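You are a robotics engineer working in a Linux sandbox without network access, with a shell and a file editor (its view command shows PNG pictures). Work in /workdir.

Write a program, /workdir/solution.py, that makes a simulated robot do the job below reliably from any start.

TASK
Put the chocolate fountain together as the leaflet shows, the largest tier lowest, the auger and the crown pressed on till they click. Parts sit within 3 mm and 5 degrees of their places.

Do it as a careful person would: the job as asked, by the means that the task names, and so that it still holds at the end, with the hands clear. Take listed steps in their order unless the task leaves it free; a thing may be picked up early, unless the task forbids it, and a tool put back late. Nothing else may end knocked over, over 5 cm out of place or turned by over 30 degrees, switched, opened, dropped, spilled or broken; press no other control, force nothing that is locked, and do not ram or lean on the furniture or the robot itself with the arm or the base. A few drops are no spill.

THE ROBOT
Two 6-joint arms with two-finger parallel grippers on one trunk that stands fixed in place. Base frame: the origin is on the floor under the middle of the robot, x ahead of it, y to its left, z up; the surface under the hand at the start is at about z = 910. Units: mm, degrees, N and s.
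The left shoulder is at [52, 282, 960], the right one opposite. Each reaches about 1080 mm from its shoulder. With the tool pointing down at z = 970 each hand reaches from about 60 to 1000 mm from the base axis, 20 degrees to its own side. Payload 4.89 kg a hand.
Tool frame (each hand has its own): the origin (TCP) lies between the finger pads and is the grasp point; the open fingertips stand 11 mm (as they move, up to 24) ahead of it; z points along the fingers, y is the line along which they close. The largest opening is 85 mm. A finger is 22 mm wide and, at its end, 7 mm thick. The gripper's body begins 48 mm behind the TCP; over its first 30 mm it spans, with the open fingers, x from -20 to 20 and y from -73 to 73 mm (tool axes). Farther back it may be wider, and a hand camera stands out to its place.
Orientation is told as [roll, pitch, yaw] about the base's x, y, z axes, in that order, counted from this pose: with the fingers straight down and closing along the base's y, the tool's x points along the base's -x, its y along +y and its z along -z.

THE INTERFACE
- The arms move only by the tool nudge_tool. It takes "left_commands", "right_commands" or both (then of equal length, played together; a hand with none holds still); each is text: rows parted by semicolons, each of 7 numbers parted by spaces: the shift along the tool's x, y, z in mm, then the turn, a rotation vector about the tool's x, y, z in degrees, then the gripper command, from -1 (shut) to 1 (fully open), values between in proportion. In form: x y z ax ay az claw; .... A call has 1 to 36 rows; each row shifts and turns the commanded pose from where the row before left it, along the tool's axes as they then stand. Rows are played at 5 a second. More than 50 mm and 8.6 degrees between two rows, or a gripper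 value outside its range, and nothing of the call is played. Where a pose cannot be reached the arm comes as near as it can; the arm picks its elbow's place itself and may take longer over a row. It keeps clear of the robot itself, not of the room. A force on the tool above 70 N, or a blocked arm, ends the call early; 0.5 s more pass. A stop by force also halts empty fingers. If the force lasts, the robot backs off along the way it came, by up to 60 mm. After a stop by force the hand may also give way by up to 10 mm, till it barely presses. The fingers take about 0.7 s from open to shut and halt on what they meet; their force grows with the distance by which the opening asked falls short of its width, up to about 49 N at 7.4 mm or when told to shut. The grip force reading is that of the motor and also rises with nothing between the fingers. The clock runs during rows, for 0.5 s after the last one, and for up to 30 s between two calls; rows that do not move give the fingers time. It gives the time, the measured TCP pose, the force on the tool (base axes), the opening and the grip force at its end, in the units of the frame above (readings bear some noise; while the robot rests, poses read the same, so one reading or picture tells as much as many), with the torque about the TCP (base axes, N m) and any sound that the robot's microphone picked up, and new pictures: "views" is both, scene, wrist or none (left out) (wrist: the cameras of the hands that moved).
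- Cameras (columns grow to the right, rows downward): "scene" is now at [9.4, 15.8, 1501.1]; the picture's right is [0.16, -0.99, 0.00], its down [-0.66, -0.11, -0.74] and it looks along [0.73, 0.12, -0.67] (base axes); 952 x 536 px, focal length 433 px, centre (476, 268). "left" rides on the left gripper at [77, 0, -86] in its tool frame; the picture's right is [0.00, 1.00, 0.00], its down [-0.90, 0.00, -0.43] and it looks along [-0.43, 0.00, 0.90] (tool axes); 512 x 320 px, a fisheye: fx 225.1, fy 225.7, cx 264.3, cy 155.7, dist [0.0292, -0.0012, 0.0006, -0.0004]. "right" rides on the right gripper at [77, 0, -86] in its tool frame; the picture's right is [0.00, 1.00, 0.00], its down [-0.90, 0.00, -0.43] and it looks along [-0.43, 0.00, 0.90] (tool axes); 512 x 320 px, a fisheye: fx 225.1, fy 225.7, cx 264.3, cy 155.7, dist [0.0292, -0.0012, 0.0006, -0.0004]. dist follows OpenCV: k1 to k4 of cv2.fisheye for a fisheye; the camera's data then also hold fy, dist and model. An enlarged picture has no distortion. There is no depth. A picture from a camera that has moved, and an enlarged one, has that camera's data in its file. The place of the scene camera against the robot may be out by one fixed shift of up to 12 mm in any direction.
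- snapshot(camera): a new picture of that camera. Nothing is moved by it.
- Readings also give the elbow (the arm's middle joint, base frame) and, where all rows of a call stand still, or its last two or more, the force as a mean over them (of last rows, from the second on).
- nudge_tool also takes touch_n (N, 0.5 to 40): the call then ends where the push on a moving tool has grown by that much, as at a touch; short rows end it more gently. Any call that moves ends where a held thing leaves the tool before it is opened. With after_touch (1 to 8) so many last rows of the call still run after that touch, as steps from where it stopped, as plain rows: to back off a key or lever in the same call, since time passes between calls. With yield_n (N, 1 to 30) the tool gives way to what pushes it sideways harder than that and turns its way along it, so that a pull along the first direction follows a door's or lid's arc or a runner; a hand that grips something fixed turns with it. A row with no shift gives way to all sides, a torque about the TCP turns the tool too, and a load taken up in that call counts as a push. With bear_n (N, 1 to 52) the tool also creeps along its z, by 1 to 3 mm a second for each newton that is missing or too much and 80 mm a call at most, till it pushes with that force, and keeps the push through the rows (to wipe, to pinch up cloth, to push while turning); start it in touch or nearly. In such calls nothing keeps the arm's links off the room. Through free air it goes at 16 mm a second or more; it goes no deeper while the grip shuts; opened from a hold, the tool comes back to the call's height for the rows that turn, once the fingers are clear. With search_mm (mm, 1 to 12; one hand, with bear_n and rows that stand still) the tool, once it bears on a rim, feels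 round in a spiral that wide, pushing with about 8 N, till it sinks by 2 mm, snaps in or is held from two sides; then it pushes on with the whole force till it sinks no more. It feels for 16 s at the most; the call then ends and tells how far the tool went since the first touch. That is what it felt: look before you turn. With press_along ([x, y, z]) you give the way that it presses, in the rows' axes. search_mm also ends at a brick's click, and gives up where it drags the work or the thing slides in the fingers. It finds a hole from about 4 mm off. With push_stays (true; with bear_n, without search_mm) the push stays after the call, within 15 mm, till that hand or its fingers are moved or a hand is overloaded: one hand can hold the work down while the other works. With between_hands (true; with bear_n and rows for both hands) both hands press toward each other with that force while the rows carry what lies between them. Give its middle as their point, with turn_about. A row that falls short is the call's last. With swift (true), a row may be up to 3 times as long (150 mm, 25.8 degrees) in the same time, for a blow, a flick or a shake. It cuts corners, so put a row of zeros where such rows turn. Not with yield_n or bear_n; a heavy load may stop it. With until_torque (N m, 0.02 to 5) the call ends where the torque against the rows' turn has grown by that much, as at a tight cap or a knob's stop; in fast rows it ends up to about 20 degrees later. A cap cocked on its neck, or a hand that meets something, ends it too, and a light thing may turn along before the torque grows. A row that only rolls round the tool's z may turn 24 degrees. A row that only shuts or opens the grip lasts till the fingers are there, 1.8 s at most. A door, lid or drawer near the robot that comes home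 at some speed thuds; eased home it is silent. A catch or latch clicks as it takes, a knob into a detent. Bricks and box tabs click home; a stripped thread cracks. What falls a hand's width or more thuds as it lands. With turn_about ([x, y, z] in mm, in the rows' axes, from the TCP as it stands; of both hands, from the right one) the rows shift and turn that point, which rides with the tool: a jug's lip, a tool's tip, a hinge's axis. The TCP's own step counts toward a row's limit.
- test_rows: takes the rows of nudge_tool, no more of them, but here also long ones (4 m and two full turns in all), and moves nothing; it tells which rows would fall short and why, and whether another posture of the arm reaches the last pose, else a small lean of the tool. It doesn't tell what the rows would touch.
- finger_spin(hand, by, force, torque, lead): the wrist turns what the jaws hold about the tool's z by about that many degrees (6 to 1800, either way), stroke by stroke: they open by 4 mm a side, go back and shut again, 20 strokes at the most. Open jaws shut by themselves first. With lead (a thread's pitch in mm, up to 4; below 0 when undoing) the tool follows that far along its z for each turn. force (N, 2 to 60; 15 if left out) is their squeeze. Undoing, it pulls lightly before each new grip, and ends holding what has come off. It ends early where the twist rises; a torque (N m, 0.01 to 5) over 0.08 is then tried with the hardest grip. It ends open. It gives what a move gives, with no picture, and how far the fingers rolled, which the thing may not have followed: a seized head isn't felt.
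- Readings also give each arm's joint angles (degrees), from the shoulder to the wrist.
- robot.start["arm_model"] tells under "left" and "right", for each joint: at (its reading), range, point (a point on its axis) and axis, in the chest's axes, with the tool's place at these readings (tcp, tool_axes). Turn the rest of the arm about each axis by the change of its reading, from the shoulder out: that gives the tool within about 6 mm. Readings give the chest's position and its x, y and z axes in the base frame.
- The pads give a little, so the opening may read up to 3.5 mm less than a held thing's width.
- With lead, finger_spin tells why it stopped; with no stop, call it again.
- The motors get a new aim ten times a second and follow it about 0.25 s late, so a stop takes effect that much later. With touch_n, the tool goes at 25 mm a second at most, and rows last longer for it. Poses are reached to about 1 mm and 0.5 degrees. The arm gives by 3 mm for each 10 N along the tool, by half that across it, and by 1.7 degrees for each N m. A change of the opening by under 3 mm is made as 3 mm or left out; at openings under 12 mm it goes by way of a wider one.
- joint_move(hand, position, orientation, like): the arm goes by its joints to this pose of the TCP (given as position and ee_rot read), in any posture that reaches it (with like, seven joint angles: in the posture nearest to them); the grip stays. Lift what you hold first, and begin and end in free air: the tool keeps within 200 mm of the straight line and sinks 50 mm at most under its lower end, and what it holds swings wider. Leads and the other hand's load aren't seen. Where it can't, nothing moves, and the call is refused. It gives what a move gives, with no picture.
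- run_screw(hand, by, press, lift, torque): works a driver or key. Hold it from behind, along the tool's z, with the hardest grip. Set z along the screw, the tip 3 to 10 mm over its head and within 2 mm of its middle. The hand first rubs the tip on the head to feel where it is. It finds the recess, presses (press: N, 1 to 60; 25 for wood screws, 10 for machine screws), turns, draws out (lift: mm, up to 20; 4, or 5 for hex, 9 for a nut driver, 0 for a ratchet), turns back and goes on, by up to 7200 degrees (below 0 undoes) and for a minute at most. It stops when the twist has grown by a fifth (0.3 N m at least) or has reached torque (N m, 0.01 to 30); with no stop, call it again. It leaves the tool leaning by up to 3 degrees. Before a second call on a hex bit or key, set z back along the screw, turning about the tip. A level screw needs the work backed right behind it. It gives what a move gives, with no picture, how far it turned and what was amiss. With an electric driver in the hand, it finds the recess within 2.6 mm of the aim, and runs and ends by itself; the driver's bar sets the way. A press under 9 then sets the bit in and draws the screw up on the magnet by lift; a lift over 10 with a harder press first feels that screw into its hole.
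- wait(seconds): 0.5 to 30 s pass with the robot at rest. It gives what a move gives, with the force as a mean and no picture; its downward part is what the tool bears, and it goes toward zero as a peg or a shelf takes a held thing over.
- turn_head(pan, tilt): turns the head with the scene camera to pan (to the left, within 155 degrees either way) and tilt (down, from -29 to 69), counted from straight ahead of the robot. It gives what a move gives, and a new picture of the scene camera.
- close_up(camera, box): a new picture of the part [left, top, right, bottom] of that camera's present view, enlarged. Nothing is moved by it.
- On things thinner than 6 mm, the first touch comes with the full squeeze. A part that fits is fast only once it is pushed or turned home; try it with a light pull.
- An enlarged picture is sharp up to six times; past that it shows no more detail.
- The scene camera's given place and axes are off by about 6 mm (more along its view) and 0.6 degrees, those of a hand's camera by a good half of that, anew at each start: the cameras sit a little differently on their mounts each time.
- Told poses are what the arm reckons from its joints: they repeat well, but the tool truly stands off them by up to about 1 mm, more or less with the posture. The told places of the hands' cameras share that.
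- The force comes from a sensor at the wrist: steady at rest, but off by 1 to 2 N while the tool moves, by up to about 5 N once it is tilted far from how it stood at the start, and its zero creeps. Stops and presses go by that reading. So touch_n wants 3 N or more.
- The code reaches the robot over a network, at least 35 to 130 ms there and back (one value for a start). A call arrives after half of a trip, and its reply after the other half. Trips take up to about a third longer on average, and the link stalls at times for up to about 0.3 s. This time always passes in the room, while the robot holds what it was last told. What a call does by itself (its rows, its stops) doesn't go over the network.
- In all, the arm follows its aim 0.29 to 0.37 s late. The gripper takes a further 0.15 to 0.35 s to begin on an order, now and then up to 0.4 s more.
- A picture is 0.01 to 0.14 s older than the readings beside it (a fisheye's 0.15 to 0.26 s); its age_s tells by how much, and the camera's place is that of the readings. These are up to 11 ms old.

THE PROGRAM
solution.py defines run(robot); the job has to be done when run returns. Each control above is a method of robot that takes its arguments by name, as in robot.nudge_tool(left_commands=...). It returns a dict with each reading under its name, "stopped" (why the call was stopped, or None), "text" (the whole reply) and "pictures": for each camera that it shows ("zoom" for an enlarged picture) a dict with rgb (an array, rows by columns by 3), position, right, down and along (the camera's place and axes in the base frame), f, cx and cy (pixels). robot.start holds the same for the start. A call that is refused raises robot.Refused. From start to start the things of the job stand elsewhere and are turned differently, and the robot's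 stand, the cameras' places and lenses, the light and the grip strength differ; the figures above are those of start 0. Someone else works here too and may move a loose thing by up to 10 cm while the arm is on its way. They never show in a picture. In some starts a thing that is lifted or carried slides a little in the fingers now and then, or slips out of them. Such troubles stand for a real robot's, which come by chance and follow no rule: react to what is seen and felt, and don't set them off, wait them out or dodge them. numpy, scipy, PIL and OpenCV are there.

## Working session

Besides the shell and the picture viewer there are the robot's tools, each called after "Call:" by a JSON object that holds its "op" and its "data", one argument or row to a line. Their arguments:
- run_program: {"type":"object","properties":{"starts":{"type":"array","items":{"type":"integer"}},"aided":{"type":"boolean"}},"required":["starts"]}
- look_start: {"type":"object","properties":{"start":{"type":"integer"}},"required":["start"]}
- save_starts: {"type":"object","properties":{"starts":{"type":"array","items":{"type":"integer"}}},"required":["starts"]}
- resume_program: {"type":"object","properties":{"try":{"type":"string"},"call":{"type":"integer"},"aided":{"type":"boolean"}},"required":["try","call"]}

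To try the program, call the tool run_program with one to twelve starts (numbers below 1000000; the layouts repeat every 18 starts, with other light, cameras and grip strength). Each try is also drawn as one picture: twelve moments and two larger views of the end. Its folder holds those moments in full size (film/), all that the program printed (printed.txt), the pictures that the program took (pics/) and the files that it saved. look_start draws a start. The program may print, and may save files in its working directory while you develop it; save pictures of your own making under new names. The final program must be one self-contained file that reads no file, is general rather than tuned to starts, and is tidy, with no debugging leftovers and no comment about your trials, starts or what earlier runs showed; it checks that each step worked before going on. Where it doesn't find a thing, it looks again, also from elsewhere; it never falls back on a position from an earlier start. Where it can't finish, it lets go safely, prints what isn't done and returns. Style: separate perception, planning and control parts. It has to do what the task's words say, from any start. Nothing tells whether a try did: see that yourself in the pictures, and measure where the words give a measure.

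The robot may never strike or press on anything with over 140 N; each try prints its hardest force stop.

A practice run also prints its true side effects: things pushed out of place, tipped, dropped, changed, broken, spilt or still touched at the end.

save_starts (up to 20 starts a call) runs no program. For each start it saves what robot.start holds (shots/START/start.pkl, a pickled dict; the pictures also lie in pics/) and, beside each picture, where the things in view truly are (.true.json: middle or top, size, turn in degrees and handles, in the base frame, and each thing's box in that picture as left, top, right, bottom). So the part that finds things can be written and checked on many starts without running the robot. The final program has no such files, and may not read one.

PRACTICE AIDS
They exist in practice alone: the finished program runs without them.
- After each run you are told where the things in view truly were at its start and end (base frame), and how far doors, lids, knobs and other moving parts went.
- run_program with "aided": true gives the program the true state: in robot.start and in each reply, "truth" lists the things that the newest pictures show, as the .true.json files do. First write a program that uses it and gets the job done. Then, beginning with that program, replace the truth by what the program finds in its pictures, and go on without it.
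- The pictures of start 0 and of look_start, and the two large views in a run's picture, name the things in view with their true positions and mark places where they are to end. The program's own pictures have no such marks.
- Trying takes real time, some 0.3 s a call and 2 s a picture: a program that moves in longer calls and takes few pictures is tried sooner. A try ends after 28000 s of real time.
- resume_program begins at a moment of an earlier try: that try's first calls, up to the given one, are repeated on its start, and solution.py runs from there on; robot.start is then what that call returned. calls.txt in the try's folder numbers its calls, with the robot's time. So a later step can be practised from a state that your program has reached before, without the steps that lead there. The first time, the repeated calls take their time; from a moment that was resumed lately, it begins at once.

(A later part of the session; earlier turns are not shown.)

```bash
cd /workdir; cat src/40_plan.py
```

```text
# =============================================================================
# Planning: the leaflet's steps and the ways to hold each part
# =============================================================================

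@dataclass(frozen=True)
class Band:
    """A round stretch of a part for the pads: its width, the lowest height that they may
    reach, and the angles between the fingers and the part's axis that suit it, best first."""
    width: float
    low: float
    leans: tuple


@dataclass(frozen=True)
class Press:
    """How a tight part is pressed home: first in the grip, with a force that the grip can bear,
    then with the shut fingertips on the face that lies at a height over the part's foot."""
    in_grip: float
    face: float
    clicks: bool


@dataclass(frozen=True)
class Step:
    """One step of the leaflet. Heights are those of the part's foot over the counter:
    `entry` where it first meets the fountain, `seat` where it is home. `band` is the grip for
    putting it on, `turning_bands` are further grips for turning it upright first."""
    part: Shape
    mate: Shape
    entry: float
    seat: float
    band: Band
    press: Press = None
    turning_bands: tuple = ()

    @property
    def stop(self):
        """The greatest height at which the part may come to rest when it is lowered gently."""
        return self.seat + (7.5 if self.press else 5.0)


STEPS = (
    Step(BOWL, BASE, 100, 70, Band(24.2, 5.2, (0, 10))),
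    Step(AUGER, BOWL, 100, 88, Band(22.4, 116, (0, 20, 35, 45)), Press(48, 174, True),
         turning_bands=(Band(22.4, 60, (90, 110, 125, 135)),)),
    Step(TOWER, AUGER, 262, 74, Band(30.4, 145, (0, 20, 35, 45)),
         turning_bands=(Band(43.8, 25, (90, 110)), Band(43.8, 2, (90, 110, 125)))),
    Step(LARGE_TIER, TOWER, 262, 130.3, Band(46.8, 19, (48,))),
    Step(MEDIUM_TIER, TOWER, 262, 165.7, Band(42.4, 19, (48,))),
    Step(SMALL_TIER, TOWER, 262, 200.4, Band(38.0, 19, (0, 25, 45))),
    Step(GUIDE, TOWER, 262, 247, Band(30.0, 4, (0, 20, 45)), Press(0, 18, False),
         turning_bands=(Band(30.0, 1, (0, 25, 45, 55, 90)), Band(30.0, -15, (135,)))),
    Step(CROWN, SMALL_TIER, 265, 242, Band(54.0, 16, (0, 20, 35)), Press(20, 26.3, True),
         turning_bands=(Band(54.0, 22, (45, 55, 80)), Band(37.2, 0, (80, 100)), Band(37.2, -8, (135,)))),
)
HOVER_GAP = 10.0
FINGER_PLAY = 16.0
STAND_OFF = 70.0
LIFT = 35.0


def hand_axes(yaw=0.0, lean=0.0):
    """Tool axes with the fingers leaning from straight down toward the heading `yaw`."""
    return turn([0, 0, yaw]) @ turn([0, -lean, 0]) @ FINGERS_DOWN


def grip_on(band, yaw, lean, aside=0.0):
    """The tool's pose in a part's frame, with the part's axis across the ends of the pads."""
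    axes, angle = hand_axes(yaw, lean), np.radians(lean)
    height = band.low + PAD_HALF_WIDTH * (abs(np.cos(angle)) + abs(np.sin(angle)))
    pads = turn([0, 0, yaw]) @ [-aside * np.sign(lean), 0.0, height]
    return Pose(axes, pads - (fingertip_reach(band.width) - PAD_HALF_WIDTH) * axes[:, 2])


def backed(pose, distance):
    return pose.moved(-distance * pose.axis)


def viewing_pose(target, distance, yaw=0.0, slant=15.0):
    """Tool pose whose camera sees the target, clear of the fingers, `slant` off the vertical."""
    axes = hand_axes(yaw, slant - 15.0)
    sight = hand_axes(yaw, slant)[:, 2]
    return Pose(axes, np.asarray(target, float) - distance * sight - axes @ CAMERA_ON_TOOL)


def parked_pose(side):
    return Pose(hand_axes(), np.array([430.0, 470.0 * SIDE_SIGN[side], 1290.0]))


def calibration_poses(side):
    target = np.array([660.0, 230.0 * SIDE_SIGN[side], COUNTER_Z])
    looks = (0, 40), (-65, 12), (0, 5), (65, 12), (-25 * SIDE_SIGN[side], 35)
    return target, [viewing_pose(target, 420.0, yaw, slant) for yaw, slant in looks]


def way_between(side, start, end):
    """The straight way as a function of its share, turning the wrist the way round that it can.

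    Also returns the way's length and its turn.
    """
    tip = rotvec_of(swing(start.axis, end.axis))
    roll = rotvec_of((turn(tip) @ start.R).T @ end.R)[2]
    roll += 360 * round((Posture(side, end).roll - Posture(side, start).roll - roll) / 360)

    def pose_at(share):
        return Pose(turn(tip * share) @ start.R @ turn([0, 0, roll * share]), start.p + (end.p - start.p) * share)

    return pose_at, np.linalg.norm(end.p - start.p), np.hypot(np.linalg.norm(tip), roll)


def between(side, start, end, step):
    """Poses along the straight way, at most `step` mm apart, easing in and out if it is long."""
    pose_at, length, angle = way_between(side, start, end)
    rows = max(length / step, angle / min(8.0, step / 4 + 1))
    speeds = np.ones(max(int(np.ceil(rows)), 1))
    if step > 8 and rows > 1:
        speeds = np.concatenate([[0.35, 0.7], speeds[2:], [0.7, 0.35]])
    return [pose_at(share) for share in np.cumsum(speeds) / speeds.sum()]


# =============================================================================
# Planning: room to move
# =============================================================================

@dataclass(frozen=True)
class Load:
    """A part in a hand, with its pose in the tool's frame and its width between the pads."""
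    part: Shape
    in_hand: Pose
    width: float


@dataclass(frozen=True, eq=False)
class Pick:
    """A planned grip, and where the tool is to put the part down (None: on the fountain)."""
    side: str
    band: Band
    tool: Pose
    put_down: Pose = None


class World:
    """What is known of the counter: the poses of the board, the scale, the vessels behind the board
    and each part, and which parts are in place."""

    studs = (rod('peg', 12, 20), [70.0, -30.0, 0.0]), (rod('socket', 14, 14), [70.0, 60.0, 0.0])
    clutter_top = COUNTER_Z + 125.0

    def __init__(self, board, scale, vessels, parts):
        self.board, self.scale, self.vessels, self.parts, self.seated = board, scale, vessels, parts, [BASE]
        base = parts[BASE].p
        leaflet = itertools.product(np.arange(-110, 110, 12), (-105, -140, -200), np.arange(0, 275, 12))
        self.fixtures = [stud.skin + board(place) for stud, place in self.studs] + [base + list(leaflet)]
        self.fixtures += [pose(shape.skin) for shape, pose in vessels.items()]

    def on_axis(self, height):
        """The upright pose on the fountain's axis at a height over the counter."""
        return Pose.along([*self.parts[BASE].p[:2], COUNTER_Z + height])

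    def off_axis(self, point):
        return float(np.linalg.norm((point - self.parts[BASE].p)[:2]))

    def is_on_fountain(self, step, pose, highest):
        """Whether a pose is upright on the fountain's axis, between the step's seat and a height."""
        return self.off_axis(pose.p) < 4 and pose.tilt < 5 and step.seat - 4 < pose.p[2] - COUNTER_Z < highest

    def move_fountain(self, shift):
        for part in self.seated:
            self.parts[part] = self.parts[part].moved(shift * [1, 1, 0])

    def seat(self, step):
        pose = self.parts[step.part]
        self.parts[step.part] = correction(pose, self.on_axis(step.seat)) @ pose
        self.seated.append(step.part)

    def stands_on_board(self, pose):
        return pose.tilt < 1.5 and self.floor(pose.p, -3.0) == BOARD_Z and abs(pose.p[2] - BOARD_Z) < 13

    def floor(self, points, margin=0.0):
        over = [np.all(np.abs(slab.inverse()(points)[..., :2]) < half + margin, axis=-1)
                for slab, half in ((self.board, BOARD_HALF), (self.scale, SCALE_HALF + 2))]
        return np.select(over, [BOARD_Z, SCALE_Z], COUNTER_Z)

    def intrusion(self, points):
        """How deep points lie in the space behind the board, where other things stand."""
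        behind = self.board.inverse()(points)[:, 0] - BOARD_HALF[0] - 25
        return np.maximum(np.minimum(behind, self.clutter_top - points[:, 2]), 0)

    def harm_of_fall(self, points):
        """How bad it would be to lose a part at these points: high up, over the fountain or off the board."""
        local = self.board.inverse()(points)
        over_fountain = np.linalg.norm((points - self.parts[BASE].p)[..., :2], axis=-1) < 150
        return np.clip((local[..., 2] - 50) / 25, 0, 6) + 6 * over_fountain + np.clip(np.abs(local[..., 0]) - 55, 0, 60) / 8

    def cloud(self, without=()):
        skins = [pose(part.skin) for part, pose in self.parts.items() if part not in without]
        return np.vstack(skins + self.fixtures)


def clearance(side, tool, hand, cloud, load=None):
    """How near the arm, its hand and its load come to a cloud of points, up to 40 mm."""
    local = tool.inverse()(cloud)
    near = local[np.all((local > [-95, -120, -285]) & (local < [140, 120, 65]), axis=1)]
    gaps = [40.0, Posture(side, tool).distance(cloud[::7]).min(), hand.distance(near).min(initial=40.0)]
    if load:
        local = load.in_hand.inverse()(local)
        near = local[np.linalg.norm(local - load.part.height / 2 * UP, axis=1) < load.part.bulk_radius + 40]
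        gaps.append(load.part.distance(near).min(initial=40.0))
    return min(gaps)


def strain(side, tool):
    """A cost for how awkwardly the arm stands; infinite if it cannot stand so."""
    posture = Posture(side, tool)
    lean = angle_between(tool.axis, -UP)
    if not posture.possible or lean > 62 or posture.joints[3:, 2].min() < COUNTER_Z + 100:
        return np.inf
    return max(posture.stretch - 750, 350 - posture.stretch, 0) / 25 + (posture.roll / 110) ** 2 + (lean / 60) ** 2


def crowding(gap):
    return np.inf if gap < 4 else (max(22 - gap, 0) / 8) ** 2


def cheapest(options, further_cost):
    """Of (cost, option) pairs, the one that costs least with its further cost added; (inf, None) if none will do."""
    best, least = None, np.inf
    for cost, option in sorted(options, key=lambda pair: pair[0]):
        if cost >= least:
            break
        cost += further_cost(option)
        if cost < least:
            best, least = option, cost
    return least, best


def waypoints(side, start, goal):
    """Poses beside and above the straight way, of which a route can be made."""
    straight = way_between(side, start, goal)[0]
    low, high = sorted((start.p[2], goal.p[2]))
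    heights = np.concatenate([np.linspace(low, high, int((high - low) / 60) + 2), high + np.array([30, 70, 120, 180])])
    stations = [(share, share) for share in (0, 0.25, 0.5, 0.65, 0.8, 1)] + [(0, 0.5), (0, 1), (1, 0)]
    asides = (0, 0), (-55, 0), (-115, 0), (55, 0), (-25, 55), (-25, -55)
    return [Pose(straight(turned).R, np.array([*(straight(share).p[:2] + aside), height]))
            for share, turned in stations for aside in asides for height in heights]


def leg_costs(world, poses, load):
    """What it costs to go from each pose to each other: length and turn, and for a load the harm of a fall."""
    places = np.array([load.part.middle(pose @ load.in_hand) if load else pose.p for pose in poses])
    axes = np.array([pose.R.ravel() for pose in poses])
    costs = cdist(places, places) + 50 * cdist(axes, axes)
    if load:
        lowest = np.array([load.part.depth_below_middle((pose @ load.in_hand).axis) for pose in poses])
        places = places - lowest[:, None] * UP
        shares = np.linspace(0.1, 0.9, 5)[:, None, None, None]
        costs *= 1 + world.harm_of_fall(places * shares + places[:, None] * (1 - shares)).mean(0)
    return costs + 40


def plan_route(world, side, start, goal, opening, load=None):
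    """The corners of the cheapest way found that keeps clear of everything, or None."""
    hand, cloud = Hand(opening), world.cloud(without=[load and load.part])
    poses = [start, goal] + waypoints(side, start, goal)

    def gaps(tool):
        """The room to all that is known, to the counter, and to the space where other things may stand."""
        if not Posture(side, tool).possible:
            return np.full(3, -np.inf)
        points = tool(hand.corners)
        if load:
            points = np.vstack([points, (tool @ load.in_hand)(load.part.skin[::9])])
        headroom, intrusion = (points[:, 2] - world.floor(points, 10.0)).min(), world.intrusion(points).max()
        return np.array([clearance(side, tool, hand, cloud, load), headroom, -0.3 * intrusion if intrusion else 40.0])

    @functools.cache
    def gaps_at(index):
        return gaps(poses[index])

    @functools.cache
    def free(first, second, margin):
        pose_at, length, angle = way_between(side, poses[first], poses[second])
        shares = np.linspace(0, 1, int(length / 20 + angle / 8) + 3)[1:-1]
        gains = 0.15 * length * shares[:, None] - 2
        needs = np.minimum(margin, np.minimum(gaps_at(first) + gains, gaps_at(second) + gains[::-1]))
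        scattered = np.argsort((np.arange(len(shares)) * 0.618 + 0.3) % 1)
        return all((gaps(pose_at(shares[k])) >= needs[k]).all() for k in scattered)

    for margin in (22.0, 8.0):
        costs = leg_costs(world, poses, load)
        for _ in range(700):
            before = dijkstra(costs, indices=0, return_predecessors=True)[1]
            if before[1] < 0:
                break
            route = [1]
            while route[0] != 0:
                route.insert(0, before[route[0]])
            tight = [index for index in route[1:-1] if gaps_at(index).min() < margin + 2]
            costs[tight] = 0
            blocked = None if tight else next((leg for leg in zip(route, route[1:]) if not free(*leg, margin)), None)
            if blocked:
                costs[blocked] = 0
            elif not tight:
                return [poses[index] for index in route[1:]]
    return None


# =============================================================================
# Planning: grips
# =============================================================================

def grips_at(world, part, pose, side, bands, asides=(0.0,)):
    """The grips on a part that an arm can reach above the part's support, as (cost, Pick)."""
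    frame = Pose.along(pose.p, pose.axis)
    heading = np.degrees(np.arctan2(pose.axis[1], pose.axis[0])) if pose.tilt > 3 else 0.0
    yaws = heading + np.arange(0, 360, 15 if pose.tilt < 40 else 180)
    lowest = part.middle(pose)[2] - part.depth_below_middle(pose.axis)
    options = []
    for order, band in enumerate(bands):
        corners = np.vstack([Hand(band.width).corners, Hand(band.width + FINGER_PLAY).corners])
        for (rank, size), yaw, aside in itertools.product(enumerate(band.leans), yaws, asides):
            for lean in {size, -size}:
                tool = frame @ grip_on(band, yaw, lean, aside)
                points = tool(corners)
                headroom = points[:, 2] - np.maximum(world.floor(points, 2.0), lowest)
                if headroom.min() < 2.0:
                    continue
                cost = strain(side, tool) + 0.5 * strain(side, backed(tool, STAND_OFF)) + 0.8 * rank + 0.3 * order
                cost += crowding(headroom[corners[:, 2] < -60].min()) / 3 + world.intrusion(points).mean() / 6
                options.append((cost + abs(aside) / 6 + 3 * abs(tool.R[2, 1]), Pick(side, band, tool)))
    return options


def grip_crowding(cloud, pick):
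    hand = Hand(min(pick.band.width + FINGER_PLAY, MAX_OPENING))
    stations = (0, hand), (STAND_OFF / 2, hand), (STAND_OFF, hand), (STAND_OFF, Hand(MAX_OPENING))
    return crowding(min(clearance(pick.side, backed(pick.tool, back), hand, cloud) for back, hand in stations))


def poses_over(target, in_hand):
    """Tool poses that bring a part held so to the target, turned every way about the target's axis."""
    return [target @ Pose(turn([0, 0, yaw]), np.zeros(3)) @ in_hand.inverse() for yaw in range(0, 360, 15)]


def plan_insertion(world, step, in_hand):
    """(cost, pose) of the right tool holding the part just over its entry into the fountain."""
    drop = (step.entry + HOVER_GAP - step.seat) * UP
    cloud, hand = world.cloud(without=[BASE] + [s.part for s in STEPS[:STEPS.index(step) + 1]]), Hand(step.band.width)
    options = [(strain('right', tool) + strain('right', tool.moved(-drop)) + 3 * abs(tool.R[1, 0]), tool)
               for tool in poses_over(world.on_axis(step.entry + HOVER_GAP), in_hand)]
    return cheapest(options, lambda tool: crowding(clearance('right', tool.moved(-drop), hand, cloud)))


def plan_direct_pick(world, step, pose):
    """(cost, Pick) of the grip with which the right hand takes the part from a pose straight to the fountain."""
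    cloud = world.cloud(without=[step.part])

    def further_cost(pick):
        cost = grip_crowding(cloud, pick)
        return cost + plan_insertion(world, step, pick.tool.inverse() @ pose)[0] / 4 if cost < np.inf else cost

    return cheapest(grips_at(world, step.part, pose, 'right', [step.band]), further_cost)


def free_places(world, part, tilt):
    """(cost, pose) for the places on the board where the part could be put down at a tilt."""
    cloud, places = world.cloud(without=[part]), []
    for x, y, heading in itertools.product((-40, 0, 40), range(-215, 41, 50), range(0, 360, 30) if tilt else [0]):
        rotation = turn([0, 0, heading]) @ turn([0, tilt, 0])
        pose = resting(part, rotation, world.board([x, y, 0]), BOARD_Z)
        to_edge = (BOARD_HALF - np.abs(world.board.inverse()([pose.p, part.middle(pose)])[:, :2])).min()
        near = cloud[np.linalg.norm(cloud - part.middle(pose), axis=1) < part.bulk_radius + 35]
        places.append((crowding(min(part.distance(pose.inverse()(near)).min(initial=35), to_edge - 8) - 10), pose))
    return [(cost, pose) for cost, pose in places if cost < np.inf]


def plan_put_down(world, side, load, places):
    """(cost, pose) of the tool that lays the load on one of the places, given as (cost, pose)."""
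    cloud, hand = world.cloud(without=[load.part]), Hand(min(load.width + FINGER_PLAY, MAX_OPENING))
    options = [(cost + strain(side, tool) + 0.5 * strain(side, backed(tool, STAND_OFF)), tool)
               for cost, place in places for tool in poses_over(place, load.in_hand)
               if abs(tool.R[2, 1]) < 0.14 and tool(hand.corners)[:, 2].min() > BOARD_Z + 1]
    return cheapest(options, lambda tool: crowding(clearance(side, tool, hand, cloud)))


def plan_pick(world, step):
    """The grip that brings the part on best: straight to the fountain if that can be done, else to a
    place on the board from where it can, else flat onto the board. None if there is no such grip."""
    part, pose = step.part, world.parts[step.part]
    direct = plan_direct_pick(world, step, pose)[1]
    if direct:
        return direct
    cloud, bands = world.cloud(without=[part]), (step.band, *step.turning_bands)
    asides = (0.0, 4.0, 7.0) if 40 < pose.tilt < 140 else (0.0,)
    picks = [option for side in SIDE_SIGN for option in grips_at(world, part, pose, side, bands, asides)]
    for tilt, onward in ((0, True), (part.lying_tilt, True), (part.lying_tilt, False)):
        places = free_places(world, part, tilt) if tilt is not None else []
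        if onward:
            places = [(cost + plan_direct_pick(world, step, place)[0], place) for cost, place in places]
        places = sorted((pair for pair in places if pair[0] < np.inf), key=lambda pair: pair[0])[:30]

        @functools.cache
        def put_down(pick):
            return plan_put_down(world, pick.side, Load(part, pick.tool.inverse() @ pose, pick.band.width), places)

        pick = cheapest(picks, lambda pick: grip_crowding(cloud, pick) + put_down(pick)[0])[1]
        if pick:
            return Pick(pick.side, pick.band, pick.tool, put_down(pick)[1])
    return None


def plan_fingertip_press(world, height):
    """The right tool's pose with its shut fingertips on the fountain's axis at a height, or None."""
    cloud, hand, tips = world.cloud(without=[s.part for s in STEPS]), Hand(0), world.on_axis(height).p
    poses = [backed(Pose(hand_axes(yaw, lean), tips), fingertip_reach(0))
             for yaw in range(0, 360, 15) for lean in (0, 12)]
    options = [(strain('right', pose) + angle_between(pose.axis, -UP), pose) for pose in poses]
    return cheapest(options, lambda pose: crowding(clearance('right', pose, hand, cloud)))[1]


def plan_view(world, side, target, looks):
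    """(cost, pose) of the tool for a look at the target, of looks (distance, yaw, slant) given best first."""
    cloud, hand = world.cloud(), Hand(MAX_OPENING)
    poses = [viewing_pose(target, *look) for look in looks]
    options = [(strain(side, pose) / 4 + rank / 4, pose) for rank, pose in enumerate(poses)
               if not world.intrusion(pose(hand.corners)).any()]
    return cheapest(options, lambda pose: crowding(clearance(side, pose, hand, cloud) - 15))
```

```bash
cd /workdir; cat src/50_control.py src/70_job.py
```

```text
# =============================================================================
# Control
# =============================================================================

class Mishap(Exception):
    """Something went wrong that a fresh look and another try may mend."""


class Slip(Mishap):
    """The held part has left the fingers."""


class Link:
    """Passes calls to the robot, keeps the newest readings and counts the clicks that it hears."""

    def __init__(self, robot):
        self.robot = robot
        self.reading = robot.start
        self.clicks = 0

    def call(self, name, **arguments):
        try:
            reply = getattr(self.robot, name)(**arguments)
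        except self.robot.Refused as refusal:
            raise Mishap(f'the robot refused {name}: {refusal}') from refusal
        self.clicks += any(sound in str(reply.get('heard')) for sound in ('snap', 'click'))
        if 'left_position' in reply and 'right_position' in reply:
            self.reading = reply
        return reply


class Arm:
    """One arm with its gripper. Moves are reckoned from the measured pose."""

    give = np.array([0.2, 0.2, 0.42])  # mm for each N, in the tool's axes

    def __init__(self, link, side):
        self.link, self.side = link, side
        self.claw = 1.0
        self.load = None

    def read(self, name):
        return self.link.reading[f'{self.side}_{name}']

    @property
    def pose(self):
        turned = Rotation.from_euler('xyz', self.read('ee_rot'), degrees=True).as_matrix()
        return Pose(turned @ FINGERS_DOWN, np.array(self.read('position'), float))

    @property
    def width(self):
        return float(self.read('width'))

    @property
    def force(self):
        return np.array(self.read('force'), float)

    @property
    def load_pose(self):
        return self.pose @ self.load.in_hand

    def load_seen_at(self, pose):
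        self.load = replace(self.load, in_hand=self.pose.inverse() @ pose)

    def play(self, steps, **options):
        """Play steps (shift and turn in the tool's axes); returns the last reply."""
        for first in range(0, len(steps), 36):
            rows = ';'.join(' '.join(f'{v:.3f}' for v in (*step, self.claw)) for step in steps[first:first + 36])
            reply = self.link.call('nudge_tool', views='none', **{f'{self.side}_commands': rows}, **options)
            if self.load and (self.width < 6 or 'left the tool' in str(reply['stopped'])):
                raise Slip(f'the {self.load.part.name} slipped from the fingers')
            if reply['stopped']:
                break
        return reply

    def follow(self, poses, rest=2, **options):
        steps, here = [], self.pose
        for pose in poses:
            step = here.inverse() @ pose
            steps.append([*step.p, *rotvec_of(step.R)])
            here = pose
        return self.play(steps + [[0.0] * 6] * rest, **options)

    def move(self, target, step=40.0, rest=2, **options):
        return self.follow(between(self.side, self.pose, target, step), rest, **options)

    def shift(self, offset, step=20.0, rest=2, **options):
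        return self.move(self.pose.moved(offset), step, rest, **options)

    def travel(self, corners):
        legs = zip([self.pose] + corners, corners)
        return self.follow([pose for a, b in legs for pose in between(self.side, a, b, 40.0)], rest=3)

    def feel_way(self, offset, step, force=6.0):
        """Shift gently; tells whether the whole way was free."""
        return not self.shift(offset, step, rest=1, touch_n=force)['stopped']

    def press_down(self, force, **options):
        """Press straight down with a force, and ease off again."""
        before = self.force
        self.play([[0.0] * 6] * 12, bear_n=force, press_along=(self.pose.R.T @ -UP).tolist(), **options)
        axes = self.pose.R
        say('pressed', self.pose.p, self.force, self.link.reading.get('heard'), self.link.reading['stopped'])  #dev
        self.shift(axes @ (self.give * (axes.T @ (self.force - before))), 4.0)
        say('eased', self.pose.p, self.force)  #dev

    def set_opening(self, width):
        self.claw = float(np.clip(2 * width / MAX_OPENING - 1, -1, 1))
        return self.play([[0.0] * 6] * 2)

    def open_wide(self):
        if self.claw < 1:
            self.set_opening(MAX_OPENING)


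class Mover:
    """Moves the arms along ways that keep clear of what is known."""

    def __init__(self, arms, world):
        self.arms, self.world = arms, world

    def go(self, side, goal):
        arm = self.arms[side]
        if np.linalg.norm(arm.pose.p - goal.p) < 2 and np.linalg.norm(rotvec_of(arm.pose.R.T @ goal.R)) < 1:
            return
        route = plan_route(self.world, side, arm.pose, goal, arm.width, arm.load)
        if not route:
            raise Mishap(f'no free way for the {side} hand')
        stopped = arm.travel(route)['stopped']
        if stopped or np.linalg.norm(arm.pose.p - goal.p) > 6:
            raise Mishap(f'the {side} hand did not get there ({stopped})')

    def park(self, side):
        self.go(side, parked_pose(side))


class Eyes:
    """Takes enlarged pictures and gives them their calibrated cameras."""

    def __init__(self, link, arms):
        self.link, self.arms = link, arms
        self.whole = {name: View(name, picture) for name, picture in link.reading['pictures'].items()}
        self.on_tool = {side: arm.pose.inverse() @ self.whole[side].told for side, arm in arms.items()}
        self.mounts = dict.fromkeys(self.whole, IDENTITY)

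    def turn_head(self, pan, tilt):
        self.whole['scene'] = View('scene', self.link.call('turn_head', pan=pan, tilt=tilt)['pictures']['scene'])

    def pixels_now(self, camera, points):
        view = self.whole[camera]
        told = view.told if camera == 'scene' else self.arms[camera].pose @ self.on_tool[camera]
        view.pose = told @ self.mounts[camera]
        return view.project(points)

    def picture(self, camera, low, high):
        box = [int(round(v)) for v in (*low, *high)]
        return self.link.call('close_up', camera=camera, box=box)['pictures']['zoom']

    def close_up(self, camera, points, margin=15.0):
        """A view that holds the points with a margin in mm, or None if they are out of sight."""
        size = self.whole[camera].size
        around = np.reshape(points, (-1, 1, 3)) + margin * np.vstack([np.eye(3), -np.eye(3)])
        pixels = np.clip(self.pixels_now(camera, around.reshape(-1, 3)), 0, size)
        low, high = pixels.min(0), pixels.max(0)
        if min(high - low) < 8:
            return None
        half = np.maximum((high - low) / 2, size[1] / 12)
        middle = np.clip((low + high) / 2, half, size - half)
        return View(camera, self.picture(camera, middle - half, middle + half), self.mounts[camera])

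    def close_ups(self, cameras, points, margin=15.0):
        return list(filter(None, (self.close_up(camera, points, margin) for camera in cameras)))

    def panorama(self, zoom=3.5):
        """One large view of the counter from the scene camera, joined from enlarged tiles."""
        points = np.array(list(itertools.product((340, 920), (-540, 560), (COUNTER_Z, COUNTER_Z + 190))))
        size = self.whole['scene'].size
        pixels = np.clip(self.pixels_now('scene', points), 0, size)
        low, high, tile = pixels.min(0), pixels.max(0), np.round(size / zoom)
        counts = np.ceil((high - low) / (tile - 3)).astype(int)
        starts = [np.linspace(low[k], max(high[k] - tile[k], low[k]), counts[k]).round() for k in (0, 1)]
        corners = [np.minimum(corner, size - tile) for corner in itertools.product(*starts)]
        tiles = [self.picture('scene', corner, corner + tile) for corner in corners]
        return View('scene', join_tiles(tiles), self.mounts['scene'])


# =============================================================================
# Handling the parts
# =============================================================================

class Handler:
    """Takes parts, puts them down and puts them on the fountain, checking each move as it goes."""

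    def __init__(self, mover, lookout):
        self.mover, self.lookout = mover, lookout
        self.arms, self.world = mover.arms, mover.world

    def approach(self, step):
        """Bring a hand before the part and measure it there. Returns the grip to take."""
        part = step.part
        for _ in range(3):
            pick, planned = plan_pick(self.world, step), self.world.parts[part]
            if not pick:
                raise Mishap(f'no grip found for the {part.name}')
            self.mover.park(other(pick.side))
            self.arms[pick.side].open_wide()
            self.mover.go(pick.side, backed(pick.tool, STAND_OFF))
            if not self.lookout.confirm(part, [planned], pick.side):
                break
            found = self.world.parts[part]
            if np.linalg.norm(found.p - planned.p) < 5 and angle_between(found.axis, planned.axis) < 4:
                return replace(pick, tool=correction(planned, found) @ pick.tool)
        raise Mishap(f'the {part.name} is not where it was')

    def take(self, step, pick):
        arm, part, pose = self.arms[pick.side], step.part, self.world.parts[step.part]
        arm.set_opening(pick.band.width + FINGER_PLAY)
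        arm.move(backed(pick.tool, 45), 20.0, rest=1)
        for back, pace in ((10, 5.0), (0, 2.5)):
            if not arm.feel_way(backed(pick.tool, back).p - arm.pose.p, pace):
                raise Mishap(f'the fingers met something on the way to the {part.name}')
        arm.set_opening(0)
        say('gripped', pick.side, arm.width, arm.read('grasp_force'), arm.force, arm.pose.p - pick.tool.p)  #dev
        if not -4.0 < arm.width - pick.band.width < 2.0:
            arm.set_opening(pick.band.width + FINGER_PLAY)
            raise Mishap(f'the grip on the {part.name} is not as planned')
        arm.load = Load(part, arm.pose.inverse() @ pose, pick.band.width)
        threaded = self.world.off_axis(part.middle(pose)) < 30
        lift = max(COUNTER_Z + step.entry + 2 * HOVER_GAP - pose.p[2], 5.0) if threaded else LIFT
        if arm.shift(lift * UP, 8.0, rest=1)['stopped']:
            raise Mishap(f'the {part.name} did not come up')

    def let_go(self, side):
        arm = self.arms[side]
        load, self.world.parts[arm.load.part], arm.load = arm.load, arm.load_pose, None
        arm.set_opening(load.width + FINGER_PLAY)
        arm.move(backed(arm.pose, STAND_OFF), 15.0)

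    def put_down(self, side, tool):
        arm = self.arms[side]
        self.mover.go(side, tool.moved(30 * UP))
        if arm.feel_way(-20 * UP, 4.0):
            arm.feel_way(-16 * UP, 1.2, force=4.0)
        say('put down', arm.load_pose.p, arm.force)  #dev
        self.let_go(side)

    def fetch(self, step):
        """Get the part into the right hand, turning it on the board first where that is needed."""
        part, pose = step.part, self.world.parts.get(step.part)
        plain = pose and pose.tilt < 5 and (self.world.floor(pose.p) == BOARD_Z or self.world.off_axis(pose.p) < 30)
        if not plain and not (pose and self.lookout.inspect(part, pose)):
            raise Mishap(f'the {part.name} is not where it seemed to be')
        for _ in range(5):
            pick = self.approach(step)
            self.take(step, pick)
            if not pick.put_down:
                return
            self.put_down(pick.side, pick.put_down)
        raise Mishap(f'the {part.name} could not be turned upright')

    def line_up(self, step):
        """Bring the held part just over the fountain, on its axis."""
        arm = self.arms['right']
        hover = plan_insertion(self.world, step, arm.load.in_hand)[1]
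        if not hover:
            raise Mishap(f'the {step.part.name} cannot be brought over the fountain')
        self.mover.go('right', hover.moved(15 * UP))
        self.lookout.watch_fountain(step)
        for _ in range(4):
            self.lookout.sight_on_fountain(step)
            held, wanted = arm.load_pose, self.world.on_axis(step.entry + HOVER_GAP)
            arm.move(correction(held, wanted) @ arm.pose, 6.0, rest=3)
            say('corrected', wanted.p - held.p, held.tilt, 'left', wanted.p - arm.load_pose.p, arm.load_pose.tilt)  #dev
            if self.world.off_axis(held.p) < 3 and held.tilt < 1.2:
                return
        raise Mishap(f'the {step.part.name} could not be lined up')

    def descend(self, step):
        """Lower the held part along the fountain's axis till it touches; returns its height."""
        arm = self.arms['right']
        for height, pace in ((step.entry - 22, 2.0), (step.seat + 18, 4.0), (step.seat - 4, 1.5)):
            goal = self.world.on_axis(max(height, step.seat - 4)).p
            if arm.load_pose.p[2] > goal[2] + 1:
                free = arm.feel_way(goal - arm.load_pose.p, pace)
                say('lower', height, free, arm.load_pose.p - self.world.on_axis(0).p, arm.force)  #dev
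                if not free:
                    break
        return arm.load_pose.p[2] - COUNTER_Z

    def insert(self, step):
        """Lower the held part to its seat. Where it stops short, see whether it has slid, else feel for the way on."""
        arm, world = self.arms['right'], self.world
        for _ in range(6):
            if self.descend(step) < step.stop:
                return
            expected = arm.load_pose
            fit = self.lookout.see(step.part, self.lookout.held_guesses())
            if fit.match < SEEN:
                break
            arm.load_seen_at(fit.pose)
            if world.is_on_fountain(step, fit.pose, step.stop):
                return
            if np.linalg.norm(fit.pose.p - expected.p) > 2.5 or fit.pose.tilt > 2:
                arm.move(correction(fit.pose, world.on_axis(fit.pose.p[2] - COUNTER_Z + 3)) @ arm.pose, 3.0)
            else:
                arm.press_down(10, search_mm=3)
        raise Mishap(f'the {step.part.name} does not go on')

    def press_with_fingertips(self, step):
        arm, face = self.arms['right'], self.world.parts[step.part].at(step.press.face)
        tool = plan_fingertip_press(self.world, face[2] - COUNTER_Z)
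        if not tool:
            raise Mishap(f'the {step.part.name} cannot be reached for pressing')
        self.mover.go('right', tool.moved(40 * UP))
        arm.set_opening(0)
        if arm.feel_way(tool.p + 8 * UP - arm.pose.p, 5.0) and arm.feel_way(-14 * UP, 1.5):
            raise Mishap(f'the fingertips did not meet the {step.part.name}')
        say('touched', arm.pose.p - tool.p)  #dev
        arm.press_down(50)
        arm.shift(30 * UP, rest=1)
        arm.set_opening(MAX_OPENING)
        arm.shift(30 * UP)

    def empty_hand(self, side, step):
        """Set down what a hand still holds, and draw it back from whatever it may be near."""
        arm, world = self.arms[side], self.world
        if not arm.load:
            if np.linalg.norm(arm.pose.p - parked_pose(side).p) > 10:
                arm.move(backed(arm.pose, 40), 15.0)
            return
        part, held = arm.load.part, arm.load_pose
        threaded = world.off_axis(held.p) < 10 and held.p[2] - COUNTER_Z < step.entry - 7
        if not threaded and arm.width > 6:
            arm.shift(15 * UP, 8.0)
            self.mover.park(other(side))
            for tilt in (0, part.lying_tilt or 0):
                tool = plan_put_down(world, side, arm.load, free_places(world, part, tilt))[1]
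                if tool:
                    return self.put_down(side, tool)
            arm.feel_way((BOARD_Z - part.middle(held)[2] - 20) * UP, 4.0)
        self.let_go(side)

    def clear_hands(self, step):
        for side in SIDE_SIGN:
            try:
                self.empty_hand(side, step)
            except Slip:
                self.let_go(side)
        for side in SIDE_SIGN:
            self.mover.park(side)


# =============================================================================
# The job
# =============================================================================

ATTEMPTS = 8


class Job:
    """Does the leaflet's steps, and begins a step anew where something goes wrong."""

    def __init__(self, link, arms, eyes, world):
        self.link, self.arms, self.world = link, arms, world
        mover = Mover(arms, world)
        self.lookout = Lookout(eyes, mover)
        self.handler = Handler(mover, self.lookout)
        self.clicks_before = 0

    def put_on(self, step):
        self.handler.fetch(step)
        self.handler.line_up(step)
        self.clicks_before = self.link.clicks
        self.handler.insert(step)
        if step.press and step.press.in_grip:
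            self.arms['right'].press_down(step.press.in_grip)
        self.handler.let_go('right')

    def is_home(self, step, pressed):
        """Whether the part was seen at its seat, and a tight one has clicked or was pressed."""
        pose = self.world.parts[step.part]
        if not step.press:
            return self.world.is_on_fountain(step, pose, step.stop)
        fast = self.link.clicks > self.clicks_before if step.press.clicks else pressed
        return fast and self.world.is_on_fountain(step, pose, step.seat + 2.8)

    def finish(self, step):
        """See that the part is in its place, and press it home if it is a tight one."""
        world = self.world
        self.lookout.watch_fountain(step)
        for presses in range(3):
            heights = {round(step.seat), round(world.parts[step.part].p[2] - COUNTER_Z)}
            if not self.lookout.see_on_fountain(step, heights):
                break
            if self.is_home(step, presses > 0):
                return world.seat(step)
            if not (step.press and presses < 2 and world.is_on_fountain(step, world.parts[step.part], step.entry - 2)):
                break
            self.handler.press_with_fingertips(step)
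        raise Mishap(f'the {step.part.name} is not home')

    def complete(self, step):
        for attempt in range(ATTEMPTS):
            try:
                if attempt:
                    self.handler.clear_hands(step)
                    self.lookout.find_again(step)
                pose = self.world.parts.get(step.part)
                if not (pose and self.world.is_on_fountain(step, pose, step.entry - 2 if step.press else step.stop)):
                    self.put_on(step)
                return self.finish(step)
            except Mishap as mishap:
                print(f'{step.part.name}, attempt {attempt + 1}: {mishap}')
                if isinstance(mishap, Slip):
                    self.handler.let_go(next(side for side, arm in self.arms.items() if arm.load))
        raise Mishap(f'the {step.part.name} could not be put on')

    def assemble(self):
        try:
            for step in STEPS:
                say('==', step.part.name)  #dev
                self.complete(step)
            print('The fountain is put together.')
        except Mishap as mishap:
            missing = ', '.join(step.part.name for step in STEPS if step.part not in self.world.seated)
            print(f'Not done: {mishap}. Not in place: {missing}.')
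        try:
            self.handler.clear_hands(step)
        except Mishap as mishap:
            print(f'The hands could not be parked: {mishap}.')


def run(robot):
    link = Link(robot)
    arms = {side: Arm(link, side) for side in SIDE_SIGN}
    eyes = Eyes(link, arms)
    try:
        world = first_survey(eyes, arms)
    except Mishap as mishap:
        print(f'Nothing is done: {mishap}.')
        return
    _JOB[0] = (link, arms, world)  #dev
    Job(link, arms, eyes, world).assemble()
```

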